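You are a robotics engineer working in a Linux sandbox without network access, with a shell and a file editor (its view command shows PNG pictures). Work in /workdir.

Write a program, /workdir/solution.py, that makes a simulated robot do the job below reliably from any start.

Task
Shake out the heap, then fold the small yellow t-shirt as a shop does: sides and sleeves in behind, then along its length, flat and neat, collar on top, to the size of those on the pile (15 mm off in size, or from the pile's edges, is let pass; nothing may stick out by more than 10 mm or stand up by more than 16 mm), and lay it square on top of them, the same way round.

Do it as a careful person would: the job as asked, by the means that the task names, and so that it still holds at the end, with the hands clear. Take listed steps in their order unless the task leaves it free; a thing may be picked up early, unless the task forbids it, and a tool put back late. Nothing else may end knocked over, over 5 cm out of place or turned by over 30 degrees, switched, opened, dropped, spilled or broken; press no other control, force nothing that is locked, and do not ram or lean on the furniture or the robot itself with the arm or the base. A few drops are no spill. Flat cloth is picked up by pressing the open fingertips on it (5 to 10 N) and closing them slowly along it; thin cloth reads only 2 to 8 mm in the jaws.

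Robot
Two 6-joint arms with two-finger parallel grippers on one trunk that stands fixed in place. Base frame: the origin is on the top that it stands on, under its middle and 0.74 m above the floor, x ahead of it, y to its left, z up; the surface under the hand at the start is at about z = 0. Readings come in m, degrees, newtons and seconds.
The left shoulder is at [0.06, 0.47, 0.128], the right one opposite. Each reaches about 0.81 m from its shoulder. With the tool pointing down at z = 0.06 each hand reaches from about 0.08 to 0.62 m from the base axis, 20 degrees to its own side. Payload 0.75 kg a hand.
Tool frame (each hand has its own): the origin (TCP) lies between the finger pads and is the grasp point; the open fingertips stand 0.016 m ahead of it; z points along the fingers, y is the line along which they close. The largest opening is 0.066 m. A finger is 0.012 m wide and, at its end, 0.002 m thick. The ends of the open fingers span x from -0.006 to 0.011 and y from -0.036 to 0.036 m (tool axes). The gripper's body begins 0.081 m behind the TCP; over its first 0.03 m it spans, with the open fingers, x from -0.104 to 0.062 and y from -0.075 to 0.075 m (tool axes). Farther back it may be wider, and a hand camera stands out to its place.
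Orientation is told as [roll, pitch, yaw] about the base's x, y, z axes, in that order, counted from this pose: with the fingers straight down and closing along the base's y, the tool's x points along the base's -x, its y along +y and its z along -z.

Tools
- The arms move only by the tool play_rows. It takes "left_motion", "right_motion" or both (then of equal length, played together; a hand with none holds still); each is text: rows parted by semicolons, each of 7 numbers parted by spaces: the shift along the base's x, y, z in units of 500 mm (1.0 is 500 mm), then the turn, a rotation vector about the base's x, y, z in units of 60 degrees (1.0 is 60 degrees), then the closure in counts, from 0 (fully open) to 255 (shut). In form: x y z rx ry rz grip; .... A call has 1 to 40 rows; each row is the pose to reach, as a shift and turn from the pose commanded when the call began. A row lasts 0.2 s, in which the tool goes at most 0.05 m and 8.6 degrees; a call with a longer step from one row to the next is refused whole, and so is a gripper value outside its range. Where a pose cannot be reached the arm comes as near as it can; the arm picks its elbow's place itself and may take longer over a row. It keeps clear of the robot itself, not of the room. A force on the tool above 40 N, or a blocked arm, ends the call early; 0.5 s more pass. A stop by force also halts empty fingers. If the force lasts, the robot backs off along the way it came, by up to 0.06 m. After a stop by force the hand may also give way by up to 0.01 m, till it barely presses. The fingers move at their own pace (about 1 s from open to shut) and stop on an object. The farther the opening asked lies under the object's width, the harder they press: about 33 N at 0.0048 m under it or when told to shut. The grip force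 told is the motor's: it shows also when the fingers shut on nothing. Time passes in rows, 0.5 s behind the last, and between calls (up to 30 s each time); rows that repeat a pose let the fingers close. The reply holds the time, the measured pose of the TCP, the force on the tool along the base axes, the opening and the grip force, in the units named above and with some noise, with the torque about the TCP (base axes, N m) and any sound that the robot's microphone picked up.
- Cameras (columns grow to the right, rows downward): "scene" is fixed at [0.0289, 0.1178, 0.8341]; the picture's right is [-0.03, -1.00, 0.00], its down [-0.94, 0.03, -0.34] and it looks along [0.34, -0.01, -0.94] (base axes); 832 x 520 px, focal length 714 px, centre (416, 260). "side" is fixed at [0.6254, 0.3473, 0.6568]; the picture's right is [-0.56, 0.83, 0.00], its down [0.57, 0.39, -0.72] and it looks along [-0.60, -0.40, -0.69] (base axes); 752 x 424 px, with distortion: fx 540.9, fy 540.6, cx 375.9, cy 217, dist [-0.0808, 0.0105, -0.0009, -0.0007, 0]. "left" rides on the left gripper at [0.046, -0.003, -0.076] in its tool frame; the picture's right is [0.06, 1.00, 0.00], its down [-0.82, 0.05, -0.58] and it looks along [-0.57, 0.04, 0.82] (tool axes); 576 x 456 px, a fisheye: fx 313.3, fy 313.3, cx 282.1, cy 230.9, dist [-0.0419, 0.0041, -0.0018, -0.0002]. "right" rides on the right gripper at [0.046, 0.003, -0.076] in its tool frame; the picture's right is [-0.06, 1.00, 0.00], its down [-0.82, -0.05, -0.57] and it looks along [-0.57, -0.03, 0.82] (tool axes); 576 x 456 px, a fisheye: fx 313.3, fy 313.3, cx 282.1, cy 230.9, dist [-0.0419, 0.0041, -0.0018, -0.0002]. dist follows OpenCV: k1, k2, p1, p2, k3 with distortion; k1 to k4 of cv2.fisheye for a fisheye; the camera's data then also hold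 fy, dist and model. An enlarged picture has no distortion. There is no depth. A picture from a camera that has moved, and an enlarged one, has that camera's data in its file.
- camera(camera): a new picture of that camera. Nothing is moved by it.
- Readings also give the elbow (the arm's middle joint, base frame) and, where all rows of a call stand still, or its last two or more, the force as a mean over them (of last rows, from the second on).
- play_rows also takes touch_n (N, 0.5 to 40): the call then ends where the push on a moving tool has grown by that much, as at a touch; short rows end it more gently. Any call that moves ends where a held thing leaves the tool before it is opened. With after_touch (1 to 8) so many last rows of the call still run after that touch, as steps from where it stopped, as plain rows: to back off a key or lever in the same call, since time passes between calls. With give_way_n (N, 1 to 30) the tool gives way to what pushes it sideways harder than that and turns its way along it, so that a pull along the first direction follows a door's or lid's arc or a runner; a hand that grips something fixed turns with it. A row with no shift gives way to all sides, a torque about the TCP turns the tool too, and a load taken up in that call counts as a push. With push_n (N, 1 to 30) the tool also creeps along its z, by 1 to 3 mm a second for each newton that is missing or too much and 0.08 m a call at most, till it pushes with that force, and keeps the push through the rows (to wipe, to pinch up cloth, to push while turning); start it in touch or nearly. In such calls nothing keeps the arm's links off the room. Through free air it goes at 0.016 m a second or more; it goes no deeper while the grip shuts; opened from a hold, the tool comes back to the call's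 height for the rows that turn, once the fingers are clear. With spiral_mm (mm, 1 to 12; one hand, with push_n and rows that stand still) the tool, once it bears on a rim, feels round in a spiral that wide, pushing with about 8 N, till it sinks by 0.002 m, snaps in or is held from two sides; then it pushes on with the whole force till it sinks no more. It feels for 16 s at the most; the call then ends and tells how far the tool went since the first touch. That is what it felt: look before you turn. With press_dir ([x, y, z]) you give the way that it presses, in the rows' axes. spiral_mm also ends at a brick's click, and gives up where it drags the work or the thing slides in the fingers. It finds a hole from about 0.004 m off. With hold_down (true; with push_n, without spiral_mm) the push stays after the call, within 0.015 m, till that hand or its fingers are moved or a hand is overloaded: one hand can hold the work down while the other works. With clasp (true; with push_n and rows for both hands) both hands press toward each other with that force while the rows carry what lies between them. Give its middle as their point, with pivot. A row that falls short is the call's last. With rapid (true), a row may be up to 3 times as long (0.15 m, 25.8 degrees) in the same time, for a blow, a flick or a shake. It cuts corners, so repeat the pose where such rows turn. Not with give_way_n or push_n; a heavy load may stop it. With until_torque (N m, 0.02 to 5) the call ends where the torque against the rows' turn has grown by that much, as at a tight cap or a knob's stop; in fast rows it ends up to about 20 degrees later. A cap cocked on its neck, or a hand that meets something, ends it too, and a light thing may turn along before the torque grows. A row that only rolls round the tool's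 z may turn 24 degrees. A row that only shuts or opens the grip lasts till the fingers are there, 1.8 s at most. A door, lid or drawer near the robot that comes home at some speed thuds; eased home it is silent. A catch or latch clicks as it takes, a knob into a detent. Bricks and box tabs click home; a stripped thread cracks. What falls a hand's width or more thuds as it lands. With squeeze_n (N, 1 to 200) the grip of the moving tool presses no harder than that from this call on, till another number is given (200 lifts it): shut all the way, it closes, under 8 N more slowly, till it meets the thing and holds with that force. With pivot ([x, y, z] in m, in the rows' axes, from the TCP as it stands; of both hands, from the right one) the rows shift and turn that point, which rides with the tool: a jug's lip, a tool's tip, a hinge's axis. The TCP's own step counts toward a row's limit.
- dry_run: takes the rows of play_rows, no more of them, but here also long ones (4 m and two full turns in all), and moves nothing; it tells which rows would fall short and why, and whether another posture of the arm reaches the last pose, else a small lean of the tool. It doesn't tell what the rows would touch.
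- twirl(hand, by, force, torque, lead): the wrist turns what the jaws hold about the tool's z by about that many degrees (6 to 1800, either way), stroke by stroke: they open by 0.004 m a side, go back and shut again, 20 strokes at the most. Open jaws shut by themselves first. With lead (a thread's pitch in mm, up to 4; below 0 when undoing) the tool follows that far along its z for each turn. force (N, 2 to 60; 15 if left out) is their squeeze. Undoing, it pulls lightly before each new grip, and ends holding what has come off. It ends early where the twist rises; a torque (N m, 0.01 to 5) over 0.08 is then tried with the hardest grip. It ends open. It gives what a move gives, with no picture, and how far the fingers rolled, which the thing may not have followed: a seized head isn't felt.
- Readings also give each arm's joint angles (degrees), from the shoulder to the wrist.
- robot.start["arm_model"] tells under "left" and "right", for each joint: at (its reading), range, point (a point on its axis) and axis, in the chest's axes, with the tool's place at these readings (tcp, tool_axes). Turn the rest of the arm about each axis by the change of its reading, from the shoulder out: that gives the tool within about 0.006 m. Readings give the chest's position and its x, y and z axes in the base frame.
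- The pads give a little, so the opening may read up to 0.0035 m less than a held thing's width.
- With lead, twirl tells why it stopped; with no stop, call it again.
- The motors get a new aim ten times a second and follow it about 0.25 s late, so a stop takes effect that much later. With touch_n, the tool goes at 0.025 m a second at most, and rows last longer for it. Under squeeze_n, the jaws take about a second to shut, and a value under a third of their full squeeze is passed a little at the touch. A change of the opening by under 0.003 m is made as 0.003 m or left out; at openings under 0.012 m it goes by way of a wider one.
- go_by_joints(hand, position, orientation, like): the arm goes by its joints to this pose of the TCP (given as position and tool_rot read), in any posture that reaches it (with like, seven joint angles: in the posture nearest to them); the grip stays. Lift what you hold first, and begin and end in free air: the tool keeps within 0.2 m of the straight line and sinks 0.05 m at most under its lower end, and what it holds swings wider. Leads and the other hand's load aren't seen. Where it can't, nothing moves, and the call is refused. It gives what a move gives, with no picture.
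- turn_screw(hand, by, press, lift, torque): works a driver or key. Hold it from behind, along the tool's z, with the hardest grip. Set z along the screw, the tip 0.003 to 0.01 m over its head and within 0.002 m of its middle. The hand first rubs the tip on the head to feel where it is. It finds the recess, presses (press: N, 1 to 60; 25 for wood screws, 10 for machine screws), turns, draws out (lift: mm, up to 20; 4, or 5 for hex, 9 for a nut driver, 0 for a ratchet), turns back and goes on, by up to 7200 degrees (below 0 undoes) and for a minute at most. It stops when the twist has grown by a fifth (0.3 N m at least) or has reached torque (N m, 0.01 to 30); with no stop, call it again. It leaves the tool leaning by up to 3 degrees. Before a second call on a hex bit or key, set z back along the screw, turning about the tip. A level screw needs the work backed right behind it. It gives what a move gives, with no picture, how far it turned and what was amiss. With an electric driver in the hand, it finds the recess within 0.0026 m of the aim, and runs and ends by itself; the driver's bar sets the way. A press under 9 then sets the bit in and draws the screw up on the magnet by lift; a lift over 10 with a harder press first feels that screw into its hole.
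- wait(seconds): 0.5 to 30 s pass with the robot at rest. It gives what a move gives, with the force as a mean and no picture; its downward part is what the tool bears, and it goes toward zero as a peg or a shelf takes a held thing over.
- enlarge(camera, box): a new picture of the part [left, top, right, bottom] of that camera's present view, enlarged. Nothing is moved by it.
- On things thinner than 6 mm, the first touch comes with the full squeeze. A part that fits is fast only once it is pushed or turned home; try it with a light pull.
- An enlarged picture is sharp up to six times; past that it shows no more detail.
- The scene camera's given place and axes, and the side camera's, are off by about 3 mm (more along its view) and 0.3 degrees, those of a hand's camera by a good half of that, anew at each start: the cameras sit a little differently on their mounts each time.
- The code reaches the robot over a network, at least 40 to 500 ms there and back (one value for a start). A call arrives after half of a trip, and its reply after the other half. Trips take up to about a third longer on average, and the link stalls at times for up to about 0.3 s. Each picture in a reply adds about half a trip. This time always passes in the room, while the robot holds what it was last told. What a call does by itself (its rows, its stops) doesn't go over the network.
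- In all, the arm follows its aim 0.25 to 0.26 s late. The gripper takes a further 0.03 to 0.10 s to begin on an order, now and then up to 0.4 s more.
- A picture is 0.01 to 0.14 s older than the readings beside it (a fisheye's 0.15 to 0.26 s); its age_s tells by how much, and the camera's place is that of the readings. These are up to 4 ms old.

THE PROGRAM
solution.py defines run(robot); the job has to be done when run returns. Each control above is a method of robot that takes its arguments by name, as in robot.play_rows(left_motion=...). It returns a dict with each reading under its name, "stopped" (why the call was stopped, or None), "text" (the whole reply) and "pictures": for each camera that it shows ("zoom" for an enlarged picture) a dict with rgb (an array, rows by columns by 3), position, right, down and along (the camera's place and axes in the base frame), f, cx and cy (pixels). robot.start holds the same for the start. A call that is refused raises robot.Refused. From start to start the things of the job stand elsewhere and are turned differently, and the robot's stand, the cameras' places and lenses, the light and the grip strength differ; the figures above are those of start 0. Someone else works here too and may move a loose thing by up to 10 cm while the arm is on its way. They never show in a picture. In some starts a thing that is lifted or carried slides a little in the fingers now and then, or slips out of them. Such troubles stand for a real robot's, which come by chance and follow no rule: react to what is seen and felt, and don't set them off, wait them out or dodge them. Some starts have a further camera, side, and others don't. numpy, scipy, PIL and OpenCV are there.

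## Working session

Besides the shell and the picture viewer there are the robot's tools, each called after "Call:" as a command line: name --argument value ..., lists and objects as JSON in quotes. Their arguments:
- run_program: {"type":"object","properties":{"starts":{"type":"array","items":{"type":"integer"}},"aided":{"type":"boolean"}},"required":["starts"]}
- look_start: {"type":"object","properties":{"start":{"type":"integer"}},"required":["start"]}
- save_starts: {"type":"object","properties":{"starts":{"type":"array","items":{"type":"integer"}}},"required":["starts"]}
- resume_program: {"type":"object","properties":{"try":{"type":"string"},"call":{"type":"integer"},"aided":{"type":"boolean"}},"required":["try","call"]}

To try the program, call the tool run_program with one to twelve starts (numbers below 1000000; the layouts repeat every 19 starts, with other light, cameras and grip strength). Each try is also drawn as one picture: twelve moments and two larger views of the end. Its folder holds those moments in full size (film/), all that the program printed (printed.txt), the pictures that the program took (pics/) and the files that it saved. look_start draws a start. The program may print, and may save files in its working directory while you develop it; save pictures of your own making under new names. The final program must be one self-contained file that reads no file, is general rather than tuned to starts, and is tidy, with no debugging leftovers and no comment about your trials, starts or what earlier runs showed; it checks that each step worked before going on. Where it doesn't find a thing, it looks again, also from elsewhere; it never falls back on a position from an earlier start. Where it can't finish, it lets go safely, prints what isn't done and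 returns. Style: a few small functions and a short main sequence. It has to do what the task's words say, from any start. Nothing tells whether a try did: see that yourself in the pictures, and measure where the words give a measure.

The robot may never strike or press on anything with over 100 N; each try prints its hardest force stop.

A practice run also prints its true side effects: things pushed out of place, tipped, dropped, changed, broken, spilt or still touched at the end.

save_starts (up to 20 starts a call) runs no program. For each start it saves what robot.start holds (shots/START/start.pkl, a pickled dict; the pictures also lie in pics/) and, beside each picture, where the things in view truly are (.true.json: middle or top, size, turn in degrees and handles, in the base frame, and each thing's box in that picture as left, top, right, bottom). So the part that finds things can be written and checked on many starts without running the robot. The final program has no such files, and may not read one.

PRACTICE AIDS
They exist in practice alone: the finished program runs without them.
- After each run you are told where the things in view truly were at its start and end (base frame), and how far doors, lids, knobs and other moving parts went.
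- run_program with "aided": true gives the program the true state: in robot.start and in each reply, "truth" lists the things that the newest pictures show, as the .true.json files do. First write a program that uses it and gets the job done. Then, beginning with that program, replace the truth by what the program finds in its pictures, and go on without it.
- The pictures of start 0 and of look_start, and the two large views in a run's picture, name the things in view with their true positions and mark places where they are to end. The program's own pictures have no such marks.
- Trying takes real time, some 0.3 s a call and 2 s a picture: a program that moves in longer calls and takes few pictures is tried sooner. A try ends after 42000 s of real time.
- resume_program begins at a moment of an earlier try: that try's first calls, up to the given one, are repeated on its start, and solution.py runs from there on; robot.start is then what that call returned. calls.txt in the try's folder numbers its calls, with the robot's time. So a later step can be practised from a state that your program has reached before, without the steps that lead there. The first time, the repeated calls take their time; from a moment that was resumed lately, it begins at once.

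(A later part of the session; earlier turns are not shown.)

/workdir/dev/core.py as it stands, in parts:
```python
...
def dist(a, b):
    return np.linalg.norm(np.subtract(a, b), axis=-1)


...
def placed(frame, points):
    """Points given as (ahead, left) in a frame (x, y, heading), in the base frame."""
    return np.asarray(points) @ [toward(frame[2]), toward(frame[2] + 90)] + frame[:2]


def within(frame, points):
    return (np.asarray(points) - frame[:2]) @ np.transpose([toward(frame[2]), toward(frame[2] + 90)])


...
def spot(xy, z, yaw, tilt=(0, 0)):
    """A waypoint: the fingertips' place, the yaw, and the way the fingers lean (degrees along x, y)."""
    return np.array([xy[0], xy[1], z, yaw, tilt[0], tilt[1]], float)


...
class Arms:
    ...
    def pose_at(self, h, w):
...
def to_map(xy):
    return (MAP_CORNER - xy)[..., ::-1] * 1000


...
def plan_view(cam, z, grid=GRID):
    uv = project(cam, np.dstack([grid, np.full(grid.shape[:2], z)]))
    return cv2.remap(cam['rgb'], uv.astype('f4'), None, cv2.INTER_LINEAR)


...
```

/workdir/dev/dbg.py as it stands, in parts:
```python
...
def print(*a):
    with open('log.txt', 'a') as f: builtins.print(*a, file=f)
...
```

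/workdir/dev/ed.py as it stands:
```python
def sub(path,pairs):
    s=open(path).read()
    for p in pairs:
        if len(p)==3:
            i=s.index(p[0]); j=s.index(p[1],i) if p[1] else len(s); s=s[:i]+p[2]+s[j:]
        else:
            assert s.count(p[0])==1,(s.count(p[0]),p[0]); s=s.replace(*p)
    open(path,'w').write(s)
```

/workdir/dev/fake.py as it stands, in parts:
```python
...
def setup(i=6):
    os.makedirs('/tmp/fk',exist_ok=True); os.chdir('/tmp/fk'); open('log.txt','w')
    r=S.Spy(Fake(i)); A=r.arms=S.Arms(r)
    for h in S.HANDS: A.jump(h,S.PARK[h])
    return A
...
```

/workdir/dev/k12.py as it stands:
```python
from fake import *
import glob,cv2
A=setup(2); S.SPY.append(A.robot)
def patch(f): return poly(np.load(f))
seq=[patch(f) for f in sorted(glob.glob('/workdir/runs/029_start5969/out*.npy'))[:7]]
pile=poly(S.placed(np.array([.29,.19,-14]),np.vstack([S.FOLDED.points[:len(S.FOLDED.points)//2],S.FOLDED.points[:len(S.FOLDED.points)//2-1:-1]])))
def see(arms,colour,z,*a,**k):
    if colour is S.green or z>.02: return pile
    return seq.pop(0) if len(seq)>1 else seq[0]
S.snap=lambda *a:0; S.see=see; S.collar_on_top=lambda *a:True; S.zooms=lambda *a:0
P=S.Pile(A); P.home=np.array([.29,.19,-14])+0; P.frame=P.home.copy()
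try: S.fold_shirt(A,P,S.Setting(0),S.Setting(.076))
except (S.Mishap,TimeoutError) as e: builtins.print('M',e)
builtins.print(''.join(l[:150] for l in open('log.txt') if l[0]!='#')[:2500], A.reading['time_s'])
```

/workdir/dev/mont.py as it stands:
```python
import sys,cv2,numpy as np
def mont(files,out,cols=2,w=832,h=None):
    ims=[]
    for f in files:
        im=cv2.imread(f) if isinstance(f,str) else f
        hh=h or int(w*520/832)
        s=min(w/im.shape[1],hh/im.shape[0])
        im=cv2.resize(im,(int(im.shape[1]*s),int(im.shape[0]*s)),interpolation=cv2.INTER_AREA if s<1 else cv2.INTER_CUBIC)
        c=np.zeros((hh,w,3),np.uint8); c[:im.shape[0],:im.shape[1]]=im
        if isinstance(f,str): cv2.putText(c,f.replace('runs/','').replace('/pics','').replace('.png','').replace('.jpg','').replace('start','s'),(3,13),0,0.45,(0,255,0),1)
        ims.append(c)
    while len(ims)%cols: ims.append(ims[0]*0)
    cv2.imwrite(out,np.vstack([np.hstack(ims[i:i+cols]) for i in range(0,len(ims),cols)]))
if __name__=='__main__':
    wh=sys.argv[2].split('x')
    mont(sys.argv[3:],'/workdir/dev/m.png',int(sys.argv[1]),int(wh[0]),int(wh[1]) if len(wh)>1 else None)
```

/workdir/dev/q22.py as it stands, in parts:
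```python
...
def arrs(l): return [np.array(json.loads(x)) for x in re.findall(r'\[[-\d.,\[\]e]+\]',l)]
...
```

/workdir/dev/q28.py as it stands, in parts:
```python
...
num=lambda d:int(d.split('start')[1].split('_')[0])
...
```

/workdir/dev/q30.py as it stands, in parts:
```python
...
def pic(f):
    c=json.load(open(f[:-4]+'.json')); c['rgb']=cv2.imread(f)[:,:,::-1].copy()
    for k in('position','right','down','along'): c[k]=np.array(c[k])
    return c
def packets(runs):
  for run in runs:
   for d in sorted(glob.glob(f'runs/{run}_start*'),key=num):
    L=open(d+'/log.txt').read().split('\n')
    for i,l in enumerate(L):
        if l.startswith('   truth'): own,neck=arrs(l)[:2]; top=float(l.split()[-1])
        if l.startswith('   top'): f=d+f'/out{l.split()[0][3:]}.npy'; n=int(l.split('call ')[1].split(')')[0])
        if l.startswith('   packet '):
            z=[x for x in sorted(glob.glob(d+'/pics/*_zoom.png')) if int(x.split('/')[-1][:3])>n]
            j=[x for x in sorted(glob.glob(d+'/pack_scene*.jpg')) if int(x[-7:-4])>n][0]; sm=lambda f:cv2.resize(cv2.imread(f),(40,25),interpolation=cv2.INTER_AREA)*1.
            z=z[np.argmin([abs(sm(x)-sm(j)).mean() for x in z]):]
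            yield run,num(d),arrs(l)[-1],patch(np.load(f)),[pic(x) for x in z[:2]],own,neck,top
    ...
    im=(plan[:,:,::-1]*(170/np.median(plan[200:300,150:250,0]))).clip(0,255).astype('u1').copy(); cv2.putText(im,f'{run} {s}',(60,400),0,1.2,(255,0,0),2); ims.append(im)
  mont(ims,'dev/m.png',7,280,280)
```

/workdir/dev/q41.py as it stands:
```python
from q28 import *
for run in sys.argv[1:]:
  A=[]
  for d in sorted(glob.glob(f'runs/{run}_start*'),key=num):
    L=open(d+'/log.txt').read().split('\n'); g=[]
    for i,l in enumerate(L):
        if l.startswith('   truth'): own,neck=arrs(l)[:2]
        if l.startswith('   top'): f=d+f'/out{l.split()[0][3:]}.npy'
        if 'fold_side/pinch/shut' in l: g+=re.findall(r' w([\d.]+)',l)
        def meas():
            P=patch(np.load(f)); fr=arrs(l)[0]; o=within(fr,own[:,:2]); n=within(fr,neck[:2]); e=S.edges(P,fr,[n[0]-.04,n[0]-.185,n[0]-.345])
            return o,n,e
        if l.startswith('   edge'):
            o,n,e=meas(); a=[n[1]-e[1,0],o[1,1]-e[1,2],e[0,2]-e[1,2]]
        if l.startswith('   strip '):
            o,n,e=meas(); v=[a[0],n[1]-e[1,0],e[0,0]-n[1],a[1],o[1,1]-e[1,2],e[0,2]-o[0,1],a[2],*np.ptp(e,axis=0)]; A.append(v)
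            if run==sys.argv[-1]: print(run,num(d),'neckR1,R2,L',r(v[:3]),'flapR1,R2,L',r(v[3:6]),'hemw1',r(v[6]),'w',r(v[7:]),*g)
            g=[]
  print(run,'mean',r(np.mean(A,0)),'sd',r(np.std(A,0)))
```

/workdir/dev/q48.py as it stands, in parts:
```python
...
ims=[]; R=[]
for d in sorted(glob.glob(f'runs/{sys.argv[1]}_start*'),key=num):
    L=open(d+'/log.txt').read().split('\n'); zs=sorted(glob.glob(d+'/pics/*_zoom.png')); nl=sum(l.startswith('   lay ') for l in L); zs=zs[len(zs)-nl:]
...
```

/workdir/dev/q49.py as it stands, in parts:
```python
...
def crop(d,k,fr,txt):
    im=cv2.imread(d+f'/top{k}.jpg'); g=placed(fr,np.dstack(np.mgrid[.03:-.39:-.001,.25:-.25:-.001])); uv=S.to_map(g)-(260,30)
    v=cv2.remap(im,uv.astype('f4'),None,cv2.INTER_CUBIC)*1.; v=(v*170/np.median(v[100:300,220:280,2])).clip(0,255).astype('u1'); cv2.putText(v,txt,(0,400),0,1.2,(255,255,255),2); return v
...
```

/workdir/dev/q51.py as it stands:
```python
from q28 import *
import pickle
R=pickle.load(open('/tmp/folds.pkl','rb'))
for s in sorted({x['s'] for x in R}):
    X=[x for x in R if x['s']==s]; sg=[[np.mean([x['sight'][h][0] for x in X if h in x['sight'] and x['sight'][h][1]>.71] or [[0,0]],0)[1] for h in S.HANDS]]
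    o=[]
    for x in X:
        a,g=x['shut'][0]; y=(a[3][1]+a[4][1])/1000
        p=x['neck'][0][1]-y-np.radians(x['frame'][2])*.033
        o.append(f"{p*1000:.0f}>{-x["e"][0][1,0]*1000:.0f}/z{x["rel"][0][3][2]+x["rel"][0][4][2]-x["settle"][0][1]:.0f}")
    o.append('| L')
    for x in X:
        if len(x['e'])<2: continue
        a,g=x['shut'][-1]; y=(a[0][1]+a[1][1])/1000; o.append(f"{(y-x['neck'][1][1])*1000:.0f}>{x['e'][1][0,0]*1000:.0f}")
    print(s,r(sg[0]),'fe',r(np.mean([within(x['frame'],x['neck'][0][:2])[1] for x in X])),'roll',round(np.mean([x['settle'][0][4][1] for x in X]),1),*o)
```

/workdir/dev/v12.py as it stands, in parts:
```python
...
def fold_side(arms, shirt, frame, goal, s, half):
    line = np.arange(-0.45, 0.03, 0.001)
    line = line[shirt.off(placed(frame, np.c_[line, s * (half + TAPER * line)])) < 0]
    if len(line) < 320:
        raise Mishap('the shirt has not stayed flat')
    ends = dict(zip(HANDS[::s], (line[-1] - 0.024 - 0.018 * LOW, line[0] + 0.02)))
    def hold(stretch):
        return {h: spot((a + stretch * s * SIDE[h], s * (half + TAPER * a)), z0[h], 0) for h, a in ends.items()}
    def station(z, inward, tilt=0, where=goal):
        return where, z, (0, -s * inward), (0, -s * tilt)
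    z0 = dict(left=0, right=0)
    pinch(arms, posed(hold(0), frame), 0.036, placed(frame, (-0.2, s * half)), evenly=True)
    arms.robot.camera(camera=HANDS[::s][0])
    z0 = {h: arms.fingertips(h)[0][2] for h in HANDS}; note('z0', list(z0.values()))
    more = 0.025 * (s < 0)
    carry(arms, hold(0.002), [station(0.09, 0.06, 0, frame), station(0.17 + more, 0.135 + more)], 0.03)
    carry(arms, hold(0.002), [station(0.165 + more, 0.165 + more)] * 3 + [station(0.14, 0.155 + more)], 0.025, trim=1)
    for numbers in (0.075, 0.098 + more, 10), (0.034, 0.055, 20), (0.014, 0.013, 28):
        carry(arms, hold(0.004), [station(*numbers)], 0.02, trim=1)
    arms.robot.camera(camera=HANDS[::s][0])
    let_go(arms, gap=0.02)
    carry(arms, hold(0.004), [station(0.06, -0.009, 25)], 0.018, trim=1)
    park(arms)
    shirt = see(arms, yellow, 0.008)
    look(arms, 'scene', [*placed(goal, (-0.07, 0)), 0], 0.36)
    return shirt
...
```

```bash
cd /workdir/dev; grep '!!' /tmp/fk/log.txt | head -5; cat > k13.py <<'E'
from fake import *
A=setup(2)
for h,x,ys in ('right',.47,-1),('left',.15,-1),('left',.47,1),('right',.15,1):
  for z,inw,t in (.195,.19,0),(.165,.165,0),(.14,.18,0),(.14,.155,0),(.075,.123,10),(.034,.055,20),(.014,.013,28):
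    o=[]
    for tt in t,28:
        w=S.spot((x,-.004+ys*(.076-inw)),z,0,(0,-ys*tt)); p,r=A.pose_at(h,w); o+=[np.round(r.as_euler('xyz',True)),round(1000*S.dist(p+S.TIP*r.apply(S.DOWN),w[:3]))]
    builtins.print(h,x,z,inw,*o)
E
python3 k13.py
```

```text
right 0.47 0.195 0.19 [ 44. -26. -11.] 0 [ 51. -14.  -7.] 0
right 0.47 0.165 0.165 [ 35. -23.  -7.] 0 [ 44. -10.  -4.] 0
right 0.47 0.14 0.18 [ 36. -23.  -8.] 0 [ 45. -11.  -4.] 0
right 0.47 0.14 0.155 [ 31. -21.  -6.] 0 [40. -8. -3.] 0
right 0.47 0.075 0.123 [ 24. -10.  -2.] 0 [31. -2. -1.] 0
right 0.47 0.034 0.055 [20.  0.  0.] 0 [28.  0.  0.] 0
right 0.47 0.014 0.013 [28.  0.  0.] 0 [28.  0.  0.] 0
left 0.15 0.195 0.19 [0. 0. 0.] 0 [28.  0.  0.] 0
left 0.15 0.165 0.165 [0. 0. 0.] 0 [28.  0.  0.] 0
left 0.15 0.14 0.18 [0. 0. 0.] 0 [28.  0.  0.] 0
left 0.15 0.14 0.155 [0. 0. 0.] 0 [28.  0.  0.] 0
left 0.15 0.075 0.123 [10.  0.  0.] 0 [28.  0.  0.] 0
left 0.15 0.034 0.055 [20. -0. -0.] 0 [20. -1. -0.] 0
left 0.15 0.014 0.013 [ 9. -3. -0.] 0 [ 9. -3. -0.] 0
left 0.47 0.195 0.19 [-46. -27.  11.] 0 [-53. -14.   7.] 0
left 0.47 0.165 0.165 [-37. -23.   8.] 0 [-45. -11.   5.] 0
left 0.47 0.14 0.18 [-38. -23.   8.] 0 [-46. -11.   5.] 0
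left 0.47 0.14 0.155 [-32. -22.   6.] 0 [-41.  -9.   3.] 0
left 0.47 0.075 0.123 [-25. -11.   2.] 0 [-32.  -3.   1.] 0
left 0.47 0.034 0.055 [-20.   0.   0.] 0 [-28.   0.   0.] 0
left 0.47 0.014 0.013 [-28.   0.   0.] 0 [-28.   0.   0.] 0
right 0.15 0.195 0.19 [0. 0. 0.] 0 [-28.   0.   0.] 0
right 0.15 0.165 0.165 [0. 0. 0.] 0 [-28.   0.   0.] 0
right 0.15 0.14 0.18 [0. 0. 0.] 0 [-28.   0.   0.] 0
right 0.15 0.14 0.155 [0. 0. 0.] 0 [-28.   0.   0.] 0
right 0.15 0.075 0.123 [-10.   0.   0.] 0 [-28.   0.   0.] 0
right 0.15 0.034 0.055 [-20.   0.   0.] 0 [-22.  -1.   0.] 0
right 0.15 0.014 0.013 [-11.  -3.   0.] 0 [-11.  -3.   0.] 0
```

```bash
cd /workdir; python3 - <<'E'
import sys; sys.path.insert(0,'dev')
from ed import sub
sub('dev/v12.py',[("def station(z, inward, tilt=0, where=goal):","def station(z, inward, tilt=28, where=goal):"),("station(0.09, 0.06, 0, frame)","station(0.09, 0.06, 18, frame)"),
("(0.075, 0.098 + more, 10), (0.034, 0.055, 20), (0.014, 0.013, 28)","(0.075, 0.098 + more), (0.034, 0.055), (0.014, 0.013)")])
E
cat dev/core.py dev/job.py dev/dbg.py dev/v12.py > solution.py; cd dev; START=2106 python3 k12.py | tail -2; grep '!!' /tmp/fk/log.txt | head
```

```text
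   lopsided -0.0 0 76.0
 137.60000000000002
```

Call:
run_program --starts '[1983,2106,3829,3929,3987,5701,5835,5969,6506,6782,6640,2084]' --aided true

```text
start 1983: the program ran to its end; ended at 161 s after 80 calls; force stops 0; side effects: none; picture: runs/034_start1983/film.png
truly, at the start (base frame, m): small yellow t-shirt middle [0.337, 0.096, 0.023], its own corners (two of the hem, then the upper outer ends) [[0.302, 0.012, 0.002], [0.391, 0.035, 0.015], [0.441, 0.091, 0.01], [0.234, 0.125, 0.001]], the middle of its top edge [0.426, 0.164, 0.013], 24% lying open; lens fluid bottle middle [0.345, -0.217, 0.037], turned -90.0 degrees; white dropper nozzle middle [0.275, -0.217, 0.014], turned 90.0 degrees; blue dropper cap middle [0.21, -0.217, 0.01], turned 90.0 degrees; folded green t-shirt middle [0.415, 0.385, 0.03], turned -104.0 degrees; folded orange t-shirt middle [0.42, 0.389, 0.01], turned -106.0 degrees; green tray middle [0.515, -0.31, 0.011], turned -90.0 degrees
truly, at the end (base frame, m): small yellow t-shirt middle [0.337, -0.004, 0.012], its own corners (two of the hem, then the upper outer ends) [[0.139, 0.006, 0.007], [0.14, -0.006, 0.001], [0.422, 0.055, 0.001], [0.432, -0.025, 0.015]], the middle of its top edge [0.505, -0.002, 0.002], 47% lying open; blue dropper cap middle [0.21, -0.217, 0.01], turned 90.0 degrees; white dropper nozzle middle [0.275, -0.217, 0.014], turned 90.0 degrees; folded green t-shirt middle [0.415, 0.385, 0.03], turned -104.0 degrees; lens fluid bottle middle [0.345, -0.217, 0.037], turned -90.0 degrees; red cloth middle [0.301, -0.399, 0.017], its own corners [[0.217, -0.335, 0.01], [0.269, -0.381, 0.001], [0.283, -0.527, 0.001], [0.404, -0.385, 0.001]], 29% lying open; folded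 orange t-shirt middle [0.42, 0.389, 0.01], turned -106.0 degrees; green tray middle [0.515, -0.31, 0.011], turned -90.0 degrees

start 2106: the program ran to its end; ended at 171 s after 90 calls; force stops 0; side effects: none; picture: runs/034_start2106/film.png
truly, at the start (base frame, m): small yellow t-shirt middle [0.346, 0.108, 0.025], its own corners (two of the hem, then the upper outer ends) [[0.316, 0.096, 0.001], [0.286, 0.022, 0.002], [0.274, 0.07, 0.005], [0.394, 0.145, 0.008]], the middle of its top edge [0.237, 0.109, 0.002], 25% lying open; lens fluid bottle middle [0.345, -0.217, 0.037], turned -90.0 degrees; white dropper nozzle middle [0.275, -0.217, 0.014], turned 90.0 degrees; blue dropper cap middle [0.21, -0.217, 0.01], turned 90.0 degrees; green tray middle [0.515, -0.31, 0.011], turned -90.0 degrees; folded green t-shirt middle [0.434, 0.465, 0.03], turned -114.0 degrees; red cloth middle [0.301, -0.399, 0.017], its own corners [[0.217, -0.335, 0.01], [0.269, -0.381, 0.001], [0.283, -0.527, 0.001], [0.403, -0.385, 0.001]], 29% lying open; folded orange t-shirt middle [0.437, 0.467, 0.01], turned -117.0 degrees
truly, at the end (base frame, m): small yellow t-shirt middle [0.333, -0.007, 0.008], its own corners (two of the hem, then the upper outer ends) [[0.13, 0.005, 0.002], [0.137, -0.035, 0.002], [0.44, 0.046, 0.001], [0.431, -0.051, 0.005]], the middle of its top edge [0.507, 0.003, 0.002], 49% lying open; blue dropper cap middle [0.21, -0.217, 0.01], turned 90.0 degrees; white dropper nozzle middle [0.275, -0.217, 0.014], turned 90.0 degrees; folded green t-shirt middle [0.434, 0.465, 0.03], turned -114.0 degrees; red cloth middle [0.301, -0.399, 0.017], its own corners [[0.217, -0.335, 0.01], [0.269, -0.381, 0.001], [0.283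, -0.527, 0.001], [0.403, -0.385, 0.001]], 29% lying open; lens fluid bottle middle [0.345, -0.217, 0.037], turned -90.0 degrees; folded orange t-shirt middle [0.437, 0.467, 0.01], turned -117.0 degrees; green tray middle [0.515, -0.31, 0.011], turned -90.0 degrees

start 3829: the program ran to its end; ended at 154 s after 80 calls; force stops 0; side effects: none; picture: runs/034_start3829/film.png
truly, at the start (base frame, m): small yellow t-shirt middle [0.345, 0.106, 0.023], its own corners (two of the hem, then the upper outer ends) [[0.421, 0.056, 0.002], [0.414, 0.148, 0.015], [0.369, 0.206, 0.01], [0.296, 0.01, 0.001]], the middle of its top edge [0.294, 0.205, 0.013], 24% lying open; lens fluid bottle middle [0.345, -0.217, 0.037], turned -90.0 degrees; white dropper nozzle middle [0.275, -0.217, 0.014], turned 90.0 degrees; blue dropper cap middle [0.21, -0.217, 0.01], turned 90.0 degrees; folded green t-shirt middle [0.396, 0.43, 0.03], turned -60.0 degrees; folded orange t-shirt middle [0.397, 0.437, 0.01], turned -62.0 degrees; green tray middle [0.515, -0.31, 0.011], turned -90.0 degrees; red cloth middle [0.301, -0.399, 0.017], its own corners [[0.217, -0.335, 0.01], [0.269, -0.381, 0.001], [0.283, -0.527, 0.001], [0.404, -0.385, 0.001]], 29% lying open
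truly, at the end (base frame, m): small yellow t-shirt middle [0.321, -0.01, 0.009], its own corners (two of the hem, then the upper outer ends) [[0.119, -0.007, 0.002], [0.124, -0.043, 0.002], [0.408, 0.046, 0.006], [0.42, -0.046, 0.005]], the middle of its top edge [0.495, 0.002, 0.002], 49% lying open; blue dropper cap middle [0.21, -0.217, 0.01], turned 90.0 degrees; folded green t-shirt middle [0.396, 0.43, 0.03], turned -60.0 degrees; white dropper nozzle middle [0.275, -0.217, 0.014], turned 90.0 degrees; folded orange t-shirt middle [0.397, 0.437, 0.01], turned -62.0 degrees; red cloth middle [0.301, -0.399, 0.017], its own corners [[0.217, -0.335, 0.01], [0.269, -0.381, 0.001], [0.283, -0.527, 0.001], [0.404, -0.385, 0.001]], 29% lying open; lens fluid bottle middle [0.345, -0.217, 0.037], turned -90.0 degrees; green tray middle [0.515, -0.31, 0.011], turned -90.0 degrees; nylon glide ring middle [0.12, -0.645, 0.006], turned 90.0 degrees

start 3929: the program ran to its end; ended at 214 s after 91 calls; force stops 0; side effects: none; picture: runs/034_start3929/film.png
truly, at the start (base frame, m): small yellow t-shirt middle [0.338, 0.114, 0.023], its own corners (two of the hem, then the upper outer ends) [[0.414, 0.165, 0.002], [0.327, 0.194, 0.014], [0.255, 0.176, 0.01], [0.407, 0.032, 0.001]], the middle of its top edge [0.227, 0.106, 0.013], 24% lying open; lens fluid bottle middle [0.345, -0.217, 0.037], turned -90.0 degrees; white dropper nozzle middle [0.275, -0.217, 0.014], turned 90.0 degrees; folded green t-shirt middle [0.385, 0.462, 0.03], turned -105.0 degrees; blue dropper cap middle [0.21, -0.217, 0.01], turned 90.0 degrees; folded orange t-shirt middle [0.389, 0.466, 0.01], turned -107.0 degrees; green tray middle [0.515, -0.31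, 0.011], turned -90.0 degrees; red cloth middle [0.301, -0.399, 0.017], its own corners [[0.217, -0.335, 0.01], [0.269, -0.381, 0.001], [0.283, -0.527, 0.001], [0.404, -0.385, 0.001]], 29% lying open
truly, at the end (base frame, m): small yellow t-shirt middle [0.347, -0.028, 0.012], its own corners (two of the hem, then the upper outer ends) [[0.155, -0.029, 0.002], [0.167, -0.044, 0.002], [0.412, -0.061, 0.02], [0.425, -0.04, 0.015]], the middle of its top edge [0.514, -0.004, 0.002], 53% lying open; folded green t-shirt middle [0.385, 0.462, 0.03], turned -105.0 degrees; blue dropper cap middle [0.21, -0.217, 0.01], turned 90.0 degrees; white dropper nozzle middle [0.275, -0.217, 0.014], turned 90.0 degrees; folded orange t-shirt middle [0.389, 0.466, 0.01], turned -107.0 degrees; red cloth middle [0.301, -0.399, 0.017], its own corners [[0.217, -0.335, 0.01], [0.269, -0.381, 0.001], [0.283, -0.527, 0.001], [0.404, -0.385, 0.001]], 29% lying open; lens fluid bottle middle [0.345, -0.217, 0.037], turned -90.0 degrees; green tray middle [0.515, -0.31, 0.011], turned -90.0 degrees

start 3987: the program ran to its end; ended at 160 s after 80 calls; force stops 0; side effects: none; picture: runs/034_start3987/film.png
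truly, at the start (base frame, m): small yellow t-shirt middle [0.346, 0.108, 0.025], its own corners (two of the hem, then the upper outer ends) [[0.316, 0.096, 0.001], [0.286, 0.022, 0.002], [0.274, 0.07, 0.005], [0.394, 0.146, 0.008]], the middle of its top edge [0.237, 0.109, 0.002], 25% lying open; lens fluid bottle middle [0.345, -0.217, 0.037], turned -90.0 degrees; white dropper nozzle middle [0.275, -0.217, 0.014], turned 90.0 degrees; blue dropper cap middle [0.21, -0.217, 0.01], turned 90.0 degrees; folded green t-shirt middle [0.434, 0.466, 0.03], turned -114.0 degrees; folded orange t-shirt middle [0.437, 0.467, 0.01], turned -117.0 degrees; green tray middle [0.515, -0.31, 0.011], turned -90.0 degrees; red cloth middle [0.301, -0.399, 0.017], its own corners [[0.217, -0.335, 0.01], [0.269, -0.381, 0.001], [0.283, -0.527, 0.001], [0.404, -0.385, 0.001]], 29% lying open
truly, at the end (base frame, m): small yellow t-shirt middle [0.323, -0.013, 0.008], its own corners (two of the hem, then the upper outer ends) [[0.119, 0.007, 0.002], [0.132, -0.032, 0.002], [0.423, 0.04, 0.001], [0.415, -0.057, 0.005]], the middle of its top edge [0.499, -0.009, 0.002], 50% lying open; blue dropper cap middle [0.21, -0.217, 0.01], turned 90.0 degrees; white dropper nozzle middle [0.275, -0.217, 0.014], turned 90.0 degrees; folded green t-shirt middle [0.434, 0.466, 0.03], turned -114.0 degrees; red cloth middle [0.301, -0.399, 0.017], its own corners [[0.217, -0.335, 0.01], [0.269, -0.381, 0.001], [0.283, -0.527, 0.001], [0.404, -0.385, 0.001]], 29% lying open; lens fluid bottle middle [0.345, -0.217, 0.037], turned -90.0 degrees; folded orange t-shirt middle [0.437, 0.467, 0.01], turned -117.0 degrees; green tray middle [0.515, -0.31, 0.011], turned -90.0 degrees

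start 5701: the program ran to its end; ended at 180 s after 91 calls; force stops 0; side effects: none; picture: runs/034_start5701/film.png
truly, at the start (base frame, m): small yellow t-shirt middle [0.339, 0.095, 0.025], its own corners (two of the hem, then the upper outer ends) [[0.325, 0.123, 0.001], [0.249, 0.149, 0.002], [0.296, 0.164, 0.005], [0.379, 0.049, 0.008]], the middle of its top edge [0.332, 0.203, 0.002], 25% lying open; lens fluid bottle middle [0.345, -0.217, 0.037], turned -90.0 degrees; folded green t-shirt middle [0.355, 0.475, 0.03], turned -114.0 degrees; white dropper nozzle middle [0.275, -0.217, 0.014], turned 90.0 degrees; blue dropper cap middle [0.21, -0.217, 0.01], turned 90.0 degrees; folded orange t-shirt middle [0.358, 0.477, 0.01], turned -116.0 degrees; green tray middle [0.515, -0.31, 0.011], turned -90.0 degrees; red cloth middle [0.301, -0.399, 0.017], its own corners [[0.217, -0.335, 0.01], [0.269, -0.381, 0.001], [0.283, -0.527, 0.001], [0.404, -0.385, 0.001]], 29% lying open
truly, at the end (base frame, m): small yellow t-shirt middle [0.33, -0.006, 0.009], its own corners (two of the hem, then the upper outer ends) [[0.123, 0.031, 0.006], [0.132, -0.031, 0.002], [0.408, 0.033, 0.001], [0.425, -0.042, 0.007]], the middle of its top edge [0.504, 0.0, 0.002], 51% lying open; folded green t-shirt middle [0.355, 0.475, 0.03], turned -114.0 degrees; blue dropper cap middle [0.21, -0.217, 0.01], turned 90.0 degrees; folded orange t-shirt middle [0.358, 0.477, 0.01], turned -116.0 degrees; white dropper nozzle middle [0.275, -0.217, 0.014], turned 90.0 degrees; red cloth middle [0.301, -0.399, 0.017], its own corners [[0.217, -0.335, 0.01], [0.269, -0.381, 0.001], [0.283, -0.527, 0.001], [0.404, -0.385, 0.001]], 29% lying open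; lens fluid bottle middle [0.345, -0.217, 0.037], turned -90.0 degrees; green tray middle [0.515, -0.31, 0.011], turned -90.0 degrees

start 5835: the program ran to its end; ended at 151 s after 80 calls; force stops 0; side effects: none; picture: runs/034_start5835/film.png
truly, at the start (base frame, m): small yellow t-shirt middle [0.345, 0.106, 0.023], its own corners (two of the hem, then the upper outer ends) [[0.421, 0.055, 0.002], [0.414, 0.147, 0.014], [0.37, 0.206, 0.01], [0.296, 0.01, 0.001]], the middle of its top edge [0.294, 0.205, 0.013], 24% lying open; lens fluid bottle middle [0.345, -0.217, 0.037], turned -90.0 degrees; white dropper nozzle middle [0.275, -0.217, 0.014], turned 90.0 degrees; blue dropper cap middle [0.21, -0.217, 0.01], turned 90.0 degrees; folded green t-shirt middle [0.373, 0.451, 0.03], turned -103.0 degrees; folded orange t-shirt middle [0.377, 0.454, 0.01], turned -105.0 degrees; green tray middle [0.515, -0.31, 0.011], turned -90.0 degrees; red cloth middle [0.301, -0.399, 0.017], its own corners [[0.217, -0.335, 0.01], [0.269, -0.381, 0.001], [0.283, -0.527, 0.001], [0.403, -0.385, 0.001]], 29% lying open
truly, at the end (base frame, m): small yellow t-shirt middle [0.345, -0.017, 0.012], its own corners (two of the hem, then the upper outer ends) [[0.154, -0.025, 0.003], [0.159, -0.026, 0.002], [0.414, 0.02, 0.001], [0.432, -0.062, 0.009]], the middle of its top edge [0.499, 0.003, 0.002], 49% lying open; folded green t-shirt middle [0.373, 0.451, 0.03], turned -103.0 degrees; blue dropper cap middle [0.21, -0.217, 0.01], turned 90.0 degrees; folded orange t-shirt middle [0.377, 0.454, 0.01], turned -105.0 degrees; white dropper nozzle middle [0.275, -0.217, 0.014], turned 90.0 degrees; red cloth middle [0.301, -0.399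, 0.017], its own corners [[0.217, -0.335, 0.01], [0.269, -0.381, 0.001], [0.283, -0.527, 0.001], [0.403, -0.385, 0.001]], 29% lying open; lens fluid bottle middle [0.345, -0.217, 0.037], turned -90.0 degrees; green tray middle [0.515, -0.31, 0.011], turned -90.0 degrees

start 5969: the program ran to its end; ended at 208 s after 91 calls; force stops 0; side effects: none; picture: runs/034_start5969/film.png
truly, at the start (base frame, m): small yellow t-shirt middle [0.335, 0.115, 0.023], its own corners (two of the hem, then the upper outer ends) [[0.392, 0.186, 0.002], [0.3, 0.187, 0.015], [0.238, 0.148, 0.01], [0.426, 0.058, 0.001]], the middle of its top edge [0.232, 0.073, 0.013], 24% lying open; lens fluid bottle middle [0.345, -0.217, 0.037], turned -90.0 degrees; white dropper nozzle middle [0.275, -0.217, 0.014], turned 90.0 degrees; blue dropper cap middle [0.21, -0.217, 0.01], turned 90.0 degrees; folded green t-shirt middle [0.324, 0.409, 0.03], turned -105.0 degrees; folded orange t-shirt middle [0.328, 0.412, 0.01], turned -108.0 degrees; green tray middle [0.515, -0.31, 0.011], turned -90.0 degrees; red cloth middle [0.301, -0.399, 0.017], its own corners [[0.217, -0.335, 0.01], [0.269, -0.381, 0.001], [0.283, -0.527, 0.001], [0.403, -0.385, 0.001]], 29% lying open
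truly, at the end (base frame, m): small yellow t-shirt middle [0.332, -0.005, 0.009], its own corners (two of the hem, then the upper outer ends) [[0.13, 0.007, 0.002], [0.136, -0.015, 0.002], [0.42, 0.049, 0.001], [0.428, -0.034, 0.004]], the middle of its top edge [0.508, -0.002, 0.002], 49% lying open; folded green t-shirt middle [0.324, 0.409, 0.03], turned -105.0 degrees; blue dropper cap middle [0.21, -0.217, 0.01], turned 90.0 degrees; folded orange t-shirt middle [0.328, 0.412, 0.01], turned -108.0 degrees; white dropper nozzle middle [0.275, -0.217, 0.014], turned 90.0 degrees; red cloth middle [0.301, -0.399, 0.017], its own corners [[0.217, -0.335, 0.01], [0.269, -0.381, 0.001], [0.283, -0.527, 0.001], [0.403, -0.385, 0.001]], 29% lying open; lens fluid bottle middle [0.345, -0.217, 0.037], turned -90.0 degrees; green tray middle [0.515, -0.31, 0.011], turned -90.0 degrees

start 6506: the program ran to its end; ended at 168 s after 90 calls; force stops 0; side effects: none; picture: runs/034_start6506/film.png
truly, at the start (base frame, m): small yellow t-shirt middle [0.33, 0.115, 0.025], its own corners (two of the hem, then the upper outer ends) [[0.347, 0.089, 0.001], [0.426, 0.074, 0.002], [0.382, 0.052, 0.005], [0.283, 0.154, 0.008]], the middle of its top edge [0.352, 0.009, 0.002], 25% lying open; folded green t-shirt middle [0.417, 0.479, 0.03], turned -89.0 degrees; lens fluid bottle middle [0.345, -0.217, 0.037], turned -90.0 degrees; white dropper nozzle middle [0.275, -0.217, 0.014], turned 90.0 degrees; folded orange t-shirt middle [0.423, 0.485, 0.01], turned -92.0 degrees; blue dropper cap middle [0.21, -0.217, 0.01], turned 90.0 degrees
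truly, at the end (base frame, m): small yellow t-shirt middle [0.334, -0.01, 0.011], its own corners (two of the hem, then the upper outer ends) [[0.129, 0.012, 0.005], [0.146, 0.003, 0.001], [0.447, 0.072, 0.003], [0.419, -0.032, 0.005]], the middle of its top edge [0.5, 0.007, 0.002], 44% lying open; blue dropper cap middle [0.21, -0.217, 0.01], turned 90.0 degrees; folded green t-shirt middle [0.417, 0.479, 0.03], turned -89.0 degrees; white dropper nozzle middle [0.275, -0.217, 0.014], turned 90.0 degrees; folded orange t-shirt middle [0.423, 0.485, 0.01], turned -92.0 degrees; lens fluid bottle middle [0.345, -0.217, 0.037], turned -90.0 degrees; red cloth middle [0.301, -0.399, 0.017], its own corners [[0.217, -0.335, 0.01], [0.269, -0.381, 0.001], [0.283, -0.527, 0.001], [0.403, -0.385, 0.001]], 29% lying open; green tray middle [0.515, -0.31, 0.011], turned -90.0 degrees

start 6782: the program ran to its end; ended at 181 s after 94 calls; force stops 0; side effects: none; picture: runs/034_start6782/film.png
truly, at the start (base frame, m): small yellow t-shirt middle [0.342, 0.096, 0.025], its own corners (two of the hem, then the upper outer ends) [[0.32, 0.119, 0.001], [0.24, 0.121, 0.002], [0.28, 0.15, 0.005], [0.394, 0.065, 0.008]], the middle of its top edge [0.303, 0.197, 0.002], 25% lying open; folded green t-shirt middle [0.339, 0.39, 0.03], turned -105.0 degrees; lens fluid bottle middle [0.345, -0.217, 0.037], turned -90.0 degrees; folded orange t-shirt middle [0.343, 0.393, 0.01], turned -107.0 degrees; white dropper nozzle middle [0.275, -0.217, 0.014], turned 90.0 degrees; blue dropper cap middle [0.21, -0.217, 0.01], turned 90.0 degrees; green tray middle [0.515, -0.31, 0.011], turned -90.0 degrees; red cloth middle [0.301, -0.399, 0.017],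 its own corners [[0.217, -0.335, 0.01], [0.269, -0.381, 0.001], [0.283, -0.527, 0.001], [0.403, -0.385, 0.001]], 29% lying open
truly, at the end (base frame, m): small yellow t-shirt middle [0.34, -0.002, 0.012], its own corners (two of the hem, then the upper outer ends) [[0.148, 0.003, 0.01], [0.14, 0.007, 0.008], [0.445, 0.074, 0.001], [0.426, -0.018, 0.005]], the middle of its top edge [0.495, 0.007, 0.002], 44% lying open; folded green t-shirt middle [0.339, 0.39, 0.03], turned -105.0 degrees; blue dropper cap middle [0.21, -0.217, 0.01], turned 90.0 degrees; folded orange t-shirt middle [0.343, 0.393, 0.01], turned -107.0 degrees; white dropper nozzle middle [0.275, -0.217, 0.014], turned 90.0 degrees; lens fluid bottle middle [0.345, -0.217, 0.037], turned -90.0 degrees; red cloth middle [0.301, -0.399, 0.017], its own corners [[0.217, -0.335, 0.01], [0.269, -0.381, 0.001], [0.283, -0.527, 0.001], [0.403, -0.385, 0.001]], 29% lying open; green tray middle [0.515, -0.31, 0.011], turned -90.0 degrees

start 6640: the program ran to its end; ended at 141 s after 80 calls; force stops 0; side effects: none; picture: runs/034_start6640/film.png
truly, at the start (base frame, m): small yellow t-shirt middle [0.341, 0.098, 0.023], its own corners (two of the hem, then the upper outer ends) [[0.347, 0.007, 0.002], [0.416, 0.067, 0.014], [0.436, 0.138, 0.01], [0.236, 0.079, 0.001]], the middle of its top edge [0.391, 0.198, 0.013], 24% lying open; lens fluid bottle middle [0.345, -0.217, 0.037], turned -90.0 degrees; white dropper nozzle middle [0.275, -0.217, 0.014], turned 90.0 degrees; blue dropper cap middle [0.21, -0.217, 0.01], turned 90.0 degrees; folded green t-shirt middle [0.323, 0.438, 0.03], turned -79.0 degrees; folded orange t-shirt middle [0.327, 0.448,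 0.01], turned -81.0 degrees; green tray middle [0.515, -0.31, 0.011], turned -90.0 degrees; red cloth middle [0.301, -0.399, 0.017], its own corners [[0.217, -0.335, 0.01], [0.269, -0.381, 0.001], [0.283, -0.527, 0.001], [0.403, -0.385, 0.001]], 29% lying open
truly, at the end (base frame, m): small yellow t-shirt middle [0.326, -0.016, 0.008], its own corners (two of the hem, then the upper outer ends) [[0.124, 0.004, 0.002], [0.13, -0.055, 0.001], [0.424, 0.036, 0.002], [0.42, -0.051, 0.005]], the middle of its top edge [0.498, -0.006, 0.002], 51% lying open; folded green t-shirt middle [0.323, 0.438, 0.03], turned -79.0 degrees; folded orange t-shirt middle [0.327, 0.448, 0.01], turned -81.0 degrees; blue dropper cap middle [0.21, -0.217, 0.01], turned 90.0 degrees; white dropper nozzle middle [0.275, -0.217, 0.014], turned 90.0 degrees; red cloth middle [0.301, -0.399, 0.017], its own corners [[0.217, -0.335, 0.01], [0.269, -0.381, 0.001], [0.283, -0.527, 0.001], [0.403, -0.385, 0.001]], 29% lying open; lens fluid bottle middle [0.345, -0.217, 0.037], turned -90.0 degrees; green tray middle [0.515, -0.31, 0.011], turned -90.0 degrees

start 2084: the program ran to its end; ended at 185 s after 69 calls; force stops 0; side effects: none; picture: runs/034_start2084/film.png
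truly, at the start (base frame, m): small yellow t-shirt middle [0.325, 0.111, 0.025], its own corners (two of the hem, then the upper outer ends) [[0.354, 0.097, 0.001], [0.43, 0.124, 0.002], [0.402, 0.083, 0.005], [0.266, 0.122, 0.008]], the middle of its top edge [0.397, 0.03, 0.002], 25% lying open; folded green t-shirt middle [0.416, 0.441, 0.03], turned -122.0 degrees; folded orange t-shirt middle [0.417, 0.446, 0.01], turned -124.0 degrees; lens fluid bottle middle [0.345, -0.217, 0.037], turned -90.0 degrees; white dropper nozzle middle [0.275, -0.217, 0.014], turned 90.0 degrees; blue dropper cap middle [0.21, -0.217, 0.01], turned 90.0 degrees; red cloth middle [0.301, -0.399, 0.017], its own corners [[0.217, -0.335, 0.01], [0.269, -0.381, 0.001], [0.283, -0.527, 0.001], [0.403, -0.385, 0.001]], 29% lying open; green tray middle [0.515, -0.31, 0.011], turned -90.0 degrees
truly, at the end (base frame, m): small yellow t-shirt middle [0.33, 0.056, 0.005], its own corners (two of the hem, then the upper outer ends) [[0.136, -0.08, 0.002], [0.126, 0.187, 0.008], [0.396, 0.22, 0.001], [0.413, -0.078, 0.001]], the middle of its top edge [0.507, 0.059, 0.002], 92% lying open; blue dropper cap middle [0.21, -0.217, 0.01], turned 90.0 degrees; white dropper nozzle middle [0.275, -0.217, 0.014], turned 90.0 degrees; folded green t-shirt middle [0.416, 0.441, 0.03], turned -122.0 degrees; red cloth middle [0.301, -0.399, 0.017], its own corners [[0.217, -0.335, 0.01], [0.269, -0.381, 0.001], [0.283, -0.527, 0.001], [0.403, -0.385, 0.001]], 29% lying open; lens fluid bottle middle [0.345, -0.217, 0.037], turned -90.0 degrees; folded orange t-shirt middle [0.417, 0.446, 0.01], turned -124.0 degrees; green tray middle [0.515, -0.31, 0.011], turned -90.0 degrees
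```

```bash
cd /workdir; python3 dev/q41.py 034; python3 dev/q50.py 034; python3 dev/q51.py; grep -h VARIANT runs/034_start*/log.txt | tr -d '\n'; cat > dev/q52.py <<'E'
from q30 import *
ims=[]
for d in sorted(glob.glob(f'runs/{sys.argv[1]}_start*'),key=num):
    L=open(d+'/log.txt').read().split('\n'); zs=sorted(glob.glob(d+'/pics/*_zoom.png'))[-2:]
    for i,l in enumerate(L):
        if l.startswith('   truth'): own,neck=arrs(l)[:2]
        if l.startswith('   top'): k=l.split()[0][3:]
        if l.startswith(('   edge','   strip ')):
            fr=np.array([*neck[:2],arrs(l)[0][2]]); g=placed(fr,np.dstack(np.mgrid[.03:-.39:-.0007,.125:-.125:-.0007]))
            im=cv2.imread(d+f'/top{k}.jpg'); v=cv2.remap(im,(S.to_map(g)-(260,30)).astype('f4'),None,cv2.INTER_CUBIC); z=S.plan_view(pic(zs.pop(0)),.008,g)[:,:,::-1]
            v=np.where(z.any(-1,keepdims=True),z,v)*1.; v=(v*170/np.median(v[150:400,130:230,2])).clip(0,255).astype('u1').copy()
            for p,c in zip(within(fr,own[:,:2]),[(0,0,255),(255,0,255),(255,0,0),(255,255,0)]): cv2.circle(v,(int((.125-p[1])/.0007),int((.03-p[0])/.0007)),7,c,2)
            cv2.putText(v,f'{num(d)} {L[0][-3:]}',(90,400),0,1.1,(255,0,0),2); ims.append(v)
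mont(ims,'dev/m.png',8,240,400)
E
python3 dev/q52.py 034
```

```text
034 1983 neckR1,R2,L [77,68,87] flapR1,R2,L [57,72,62] hemw1 217 w [155,148,145]
034 2106 neckR1,R2,L [88,80,76] flapR1,R2,L [63,60,52] hemw1 210 w [156,158,152]
034 3829 neckR1,R2,L [76,81,68] flapR1,R2,L [54,50,67] hemw1 221 w [149,155,153]
034 3929 neckR1,R2,L [82,108,63] flapR1,R2,L [79,63,79] hemw1 216 w [171,174,157]
034 3987 neckR1,R2,L [91,89,70] flapR1,R2,L [70,60,53] hemw1 203 w [159,164,152]
034 5701 neckR1,R2,L [85,79,78] flapR1,R2,L [79,61,38] hemw1 189 w [157,162,161]
034 5835 neckR1,R2,L [80,92,62] flapR1,R2,L [63,56,81] hemw1 202 w [154,166,138]
034 5969 neckR1,R2,L [82,78,79] flapR1,R2,L [71,63,62] hemw1 208 w [157,154,147]
034 6506 neckR1,R2,L [93,87,54] flapR1,R2,L [70,90,46] hemw1 205 w [141,139,145]
034 6640 neckR1,R2,L [75,83,77] flapR1,R2,L [70,49,56] hemw1 208 w [160,164,164]
034 6782 neckR1,R2,L [78,80,67] flapR1,R2,L [78,84,61] hemw1 216 w [147,149,141]
034 mean [83,84,71,68,64,60,209,155,158,151] sd [6,10,9,8,12,12,9,7,9,8]
1983 [0,0] fe -6 roll 0.6 71>77/z12 | L 75>85
2106 [0,0] fe -1 roll -0.8 76>88/z15 | L 63>75
3829 [0,0] fe -3 roll -0.2 70>76/z12 | L 73>71
3929 [0,0] fe 0 roll 0.3 74>82/z14 | L 66>65
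3987 [0,0] fe -1 roll 1.5 76>90/z17 | L 61>67
5701 [0,0] fe -3 roll -0.1 70>85/z15 | L 64>80
5835 [0,0] fe -6 roll 0.2 69>81/z15 | L 77>64
5969 [0,0] fe -8 roll 1.4 68>82/z15 | L 69>75
6506 [0,0] fe 6 roll 0.2 81>93/z14 | L 54>51
6640 [0,0] fe -6 roll -0.2 65>75/z14 | L 73>78
6782 [0,0] fe -5 roll -0.7 70>78/z15 | L 68>66
   VARIANT [0]   VARIANT [0]   VARIANT [1]   VARIANT [1]   VARIANT [0]   VARIANT [0]   VARIANT [1]   VARIANT [1]   VARIANT [0]   VARIANT [0]   VARIANT [1]   VARIANT [1]
```

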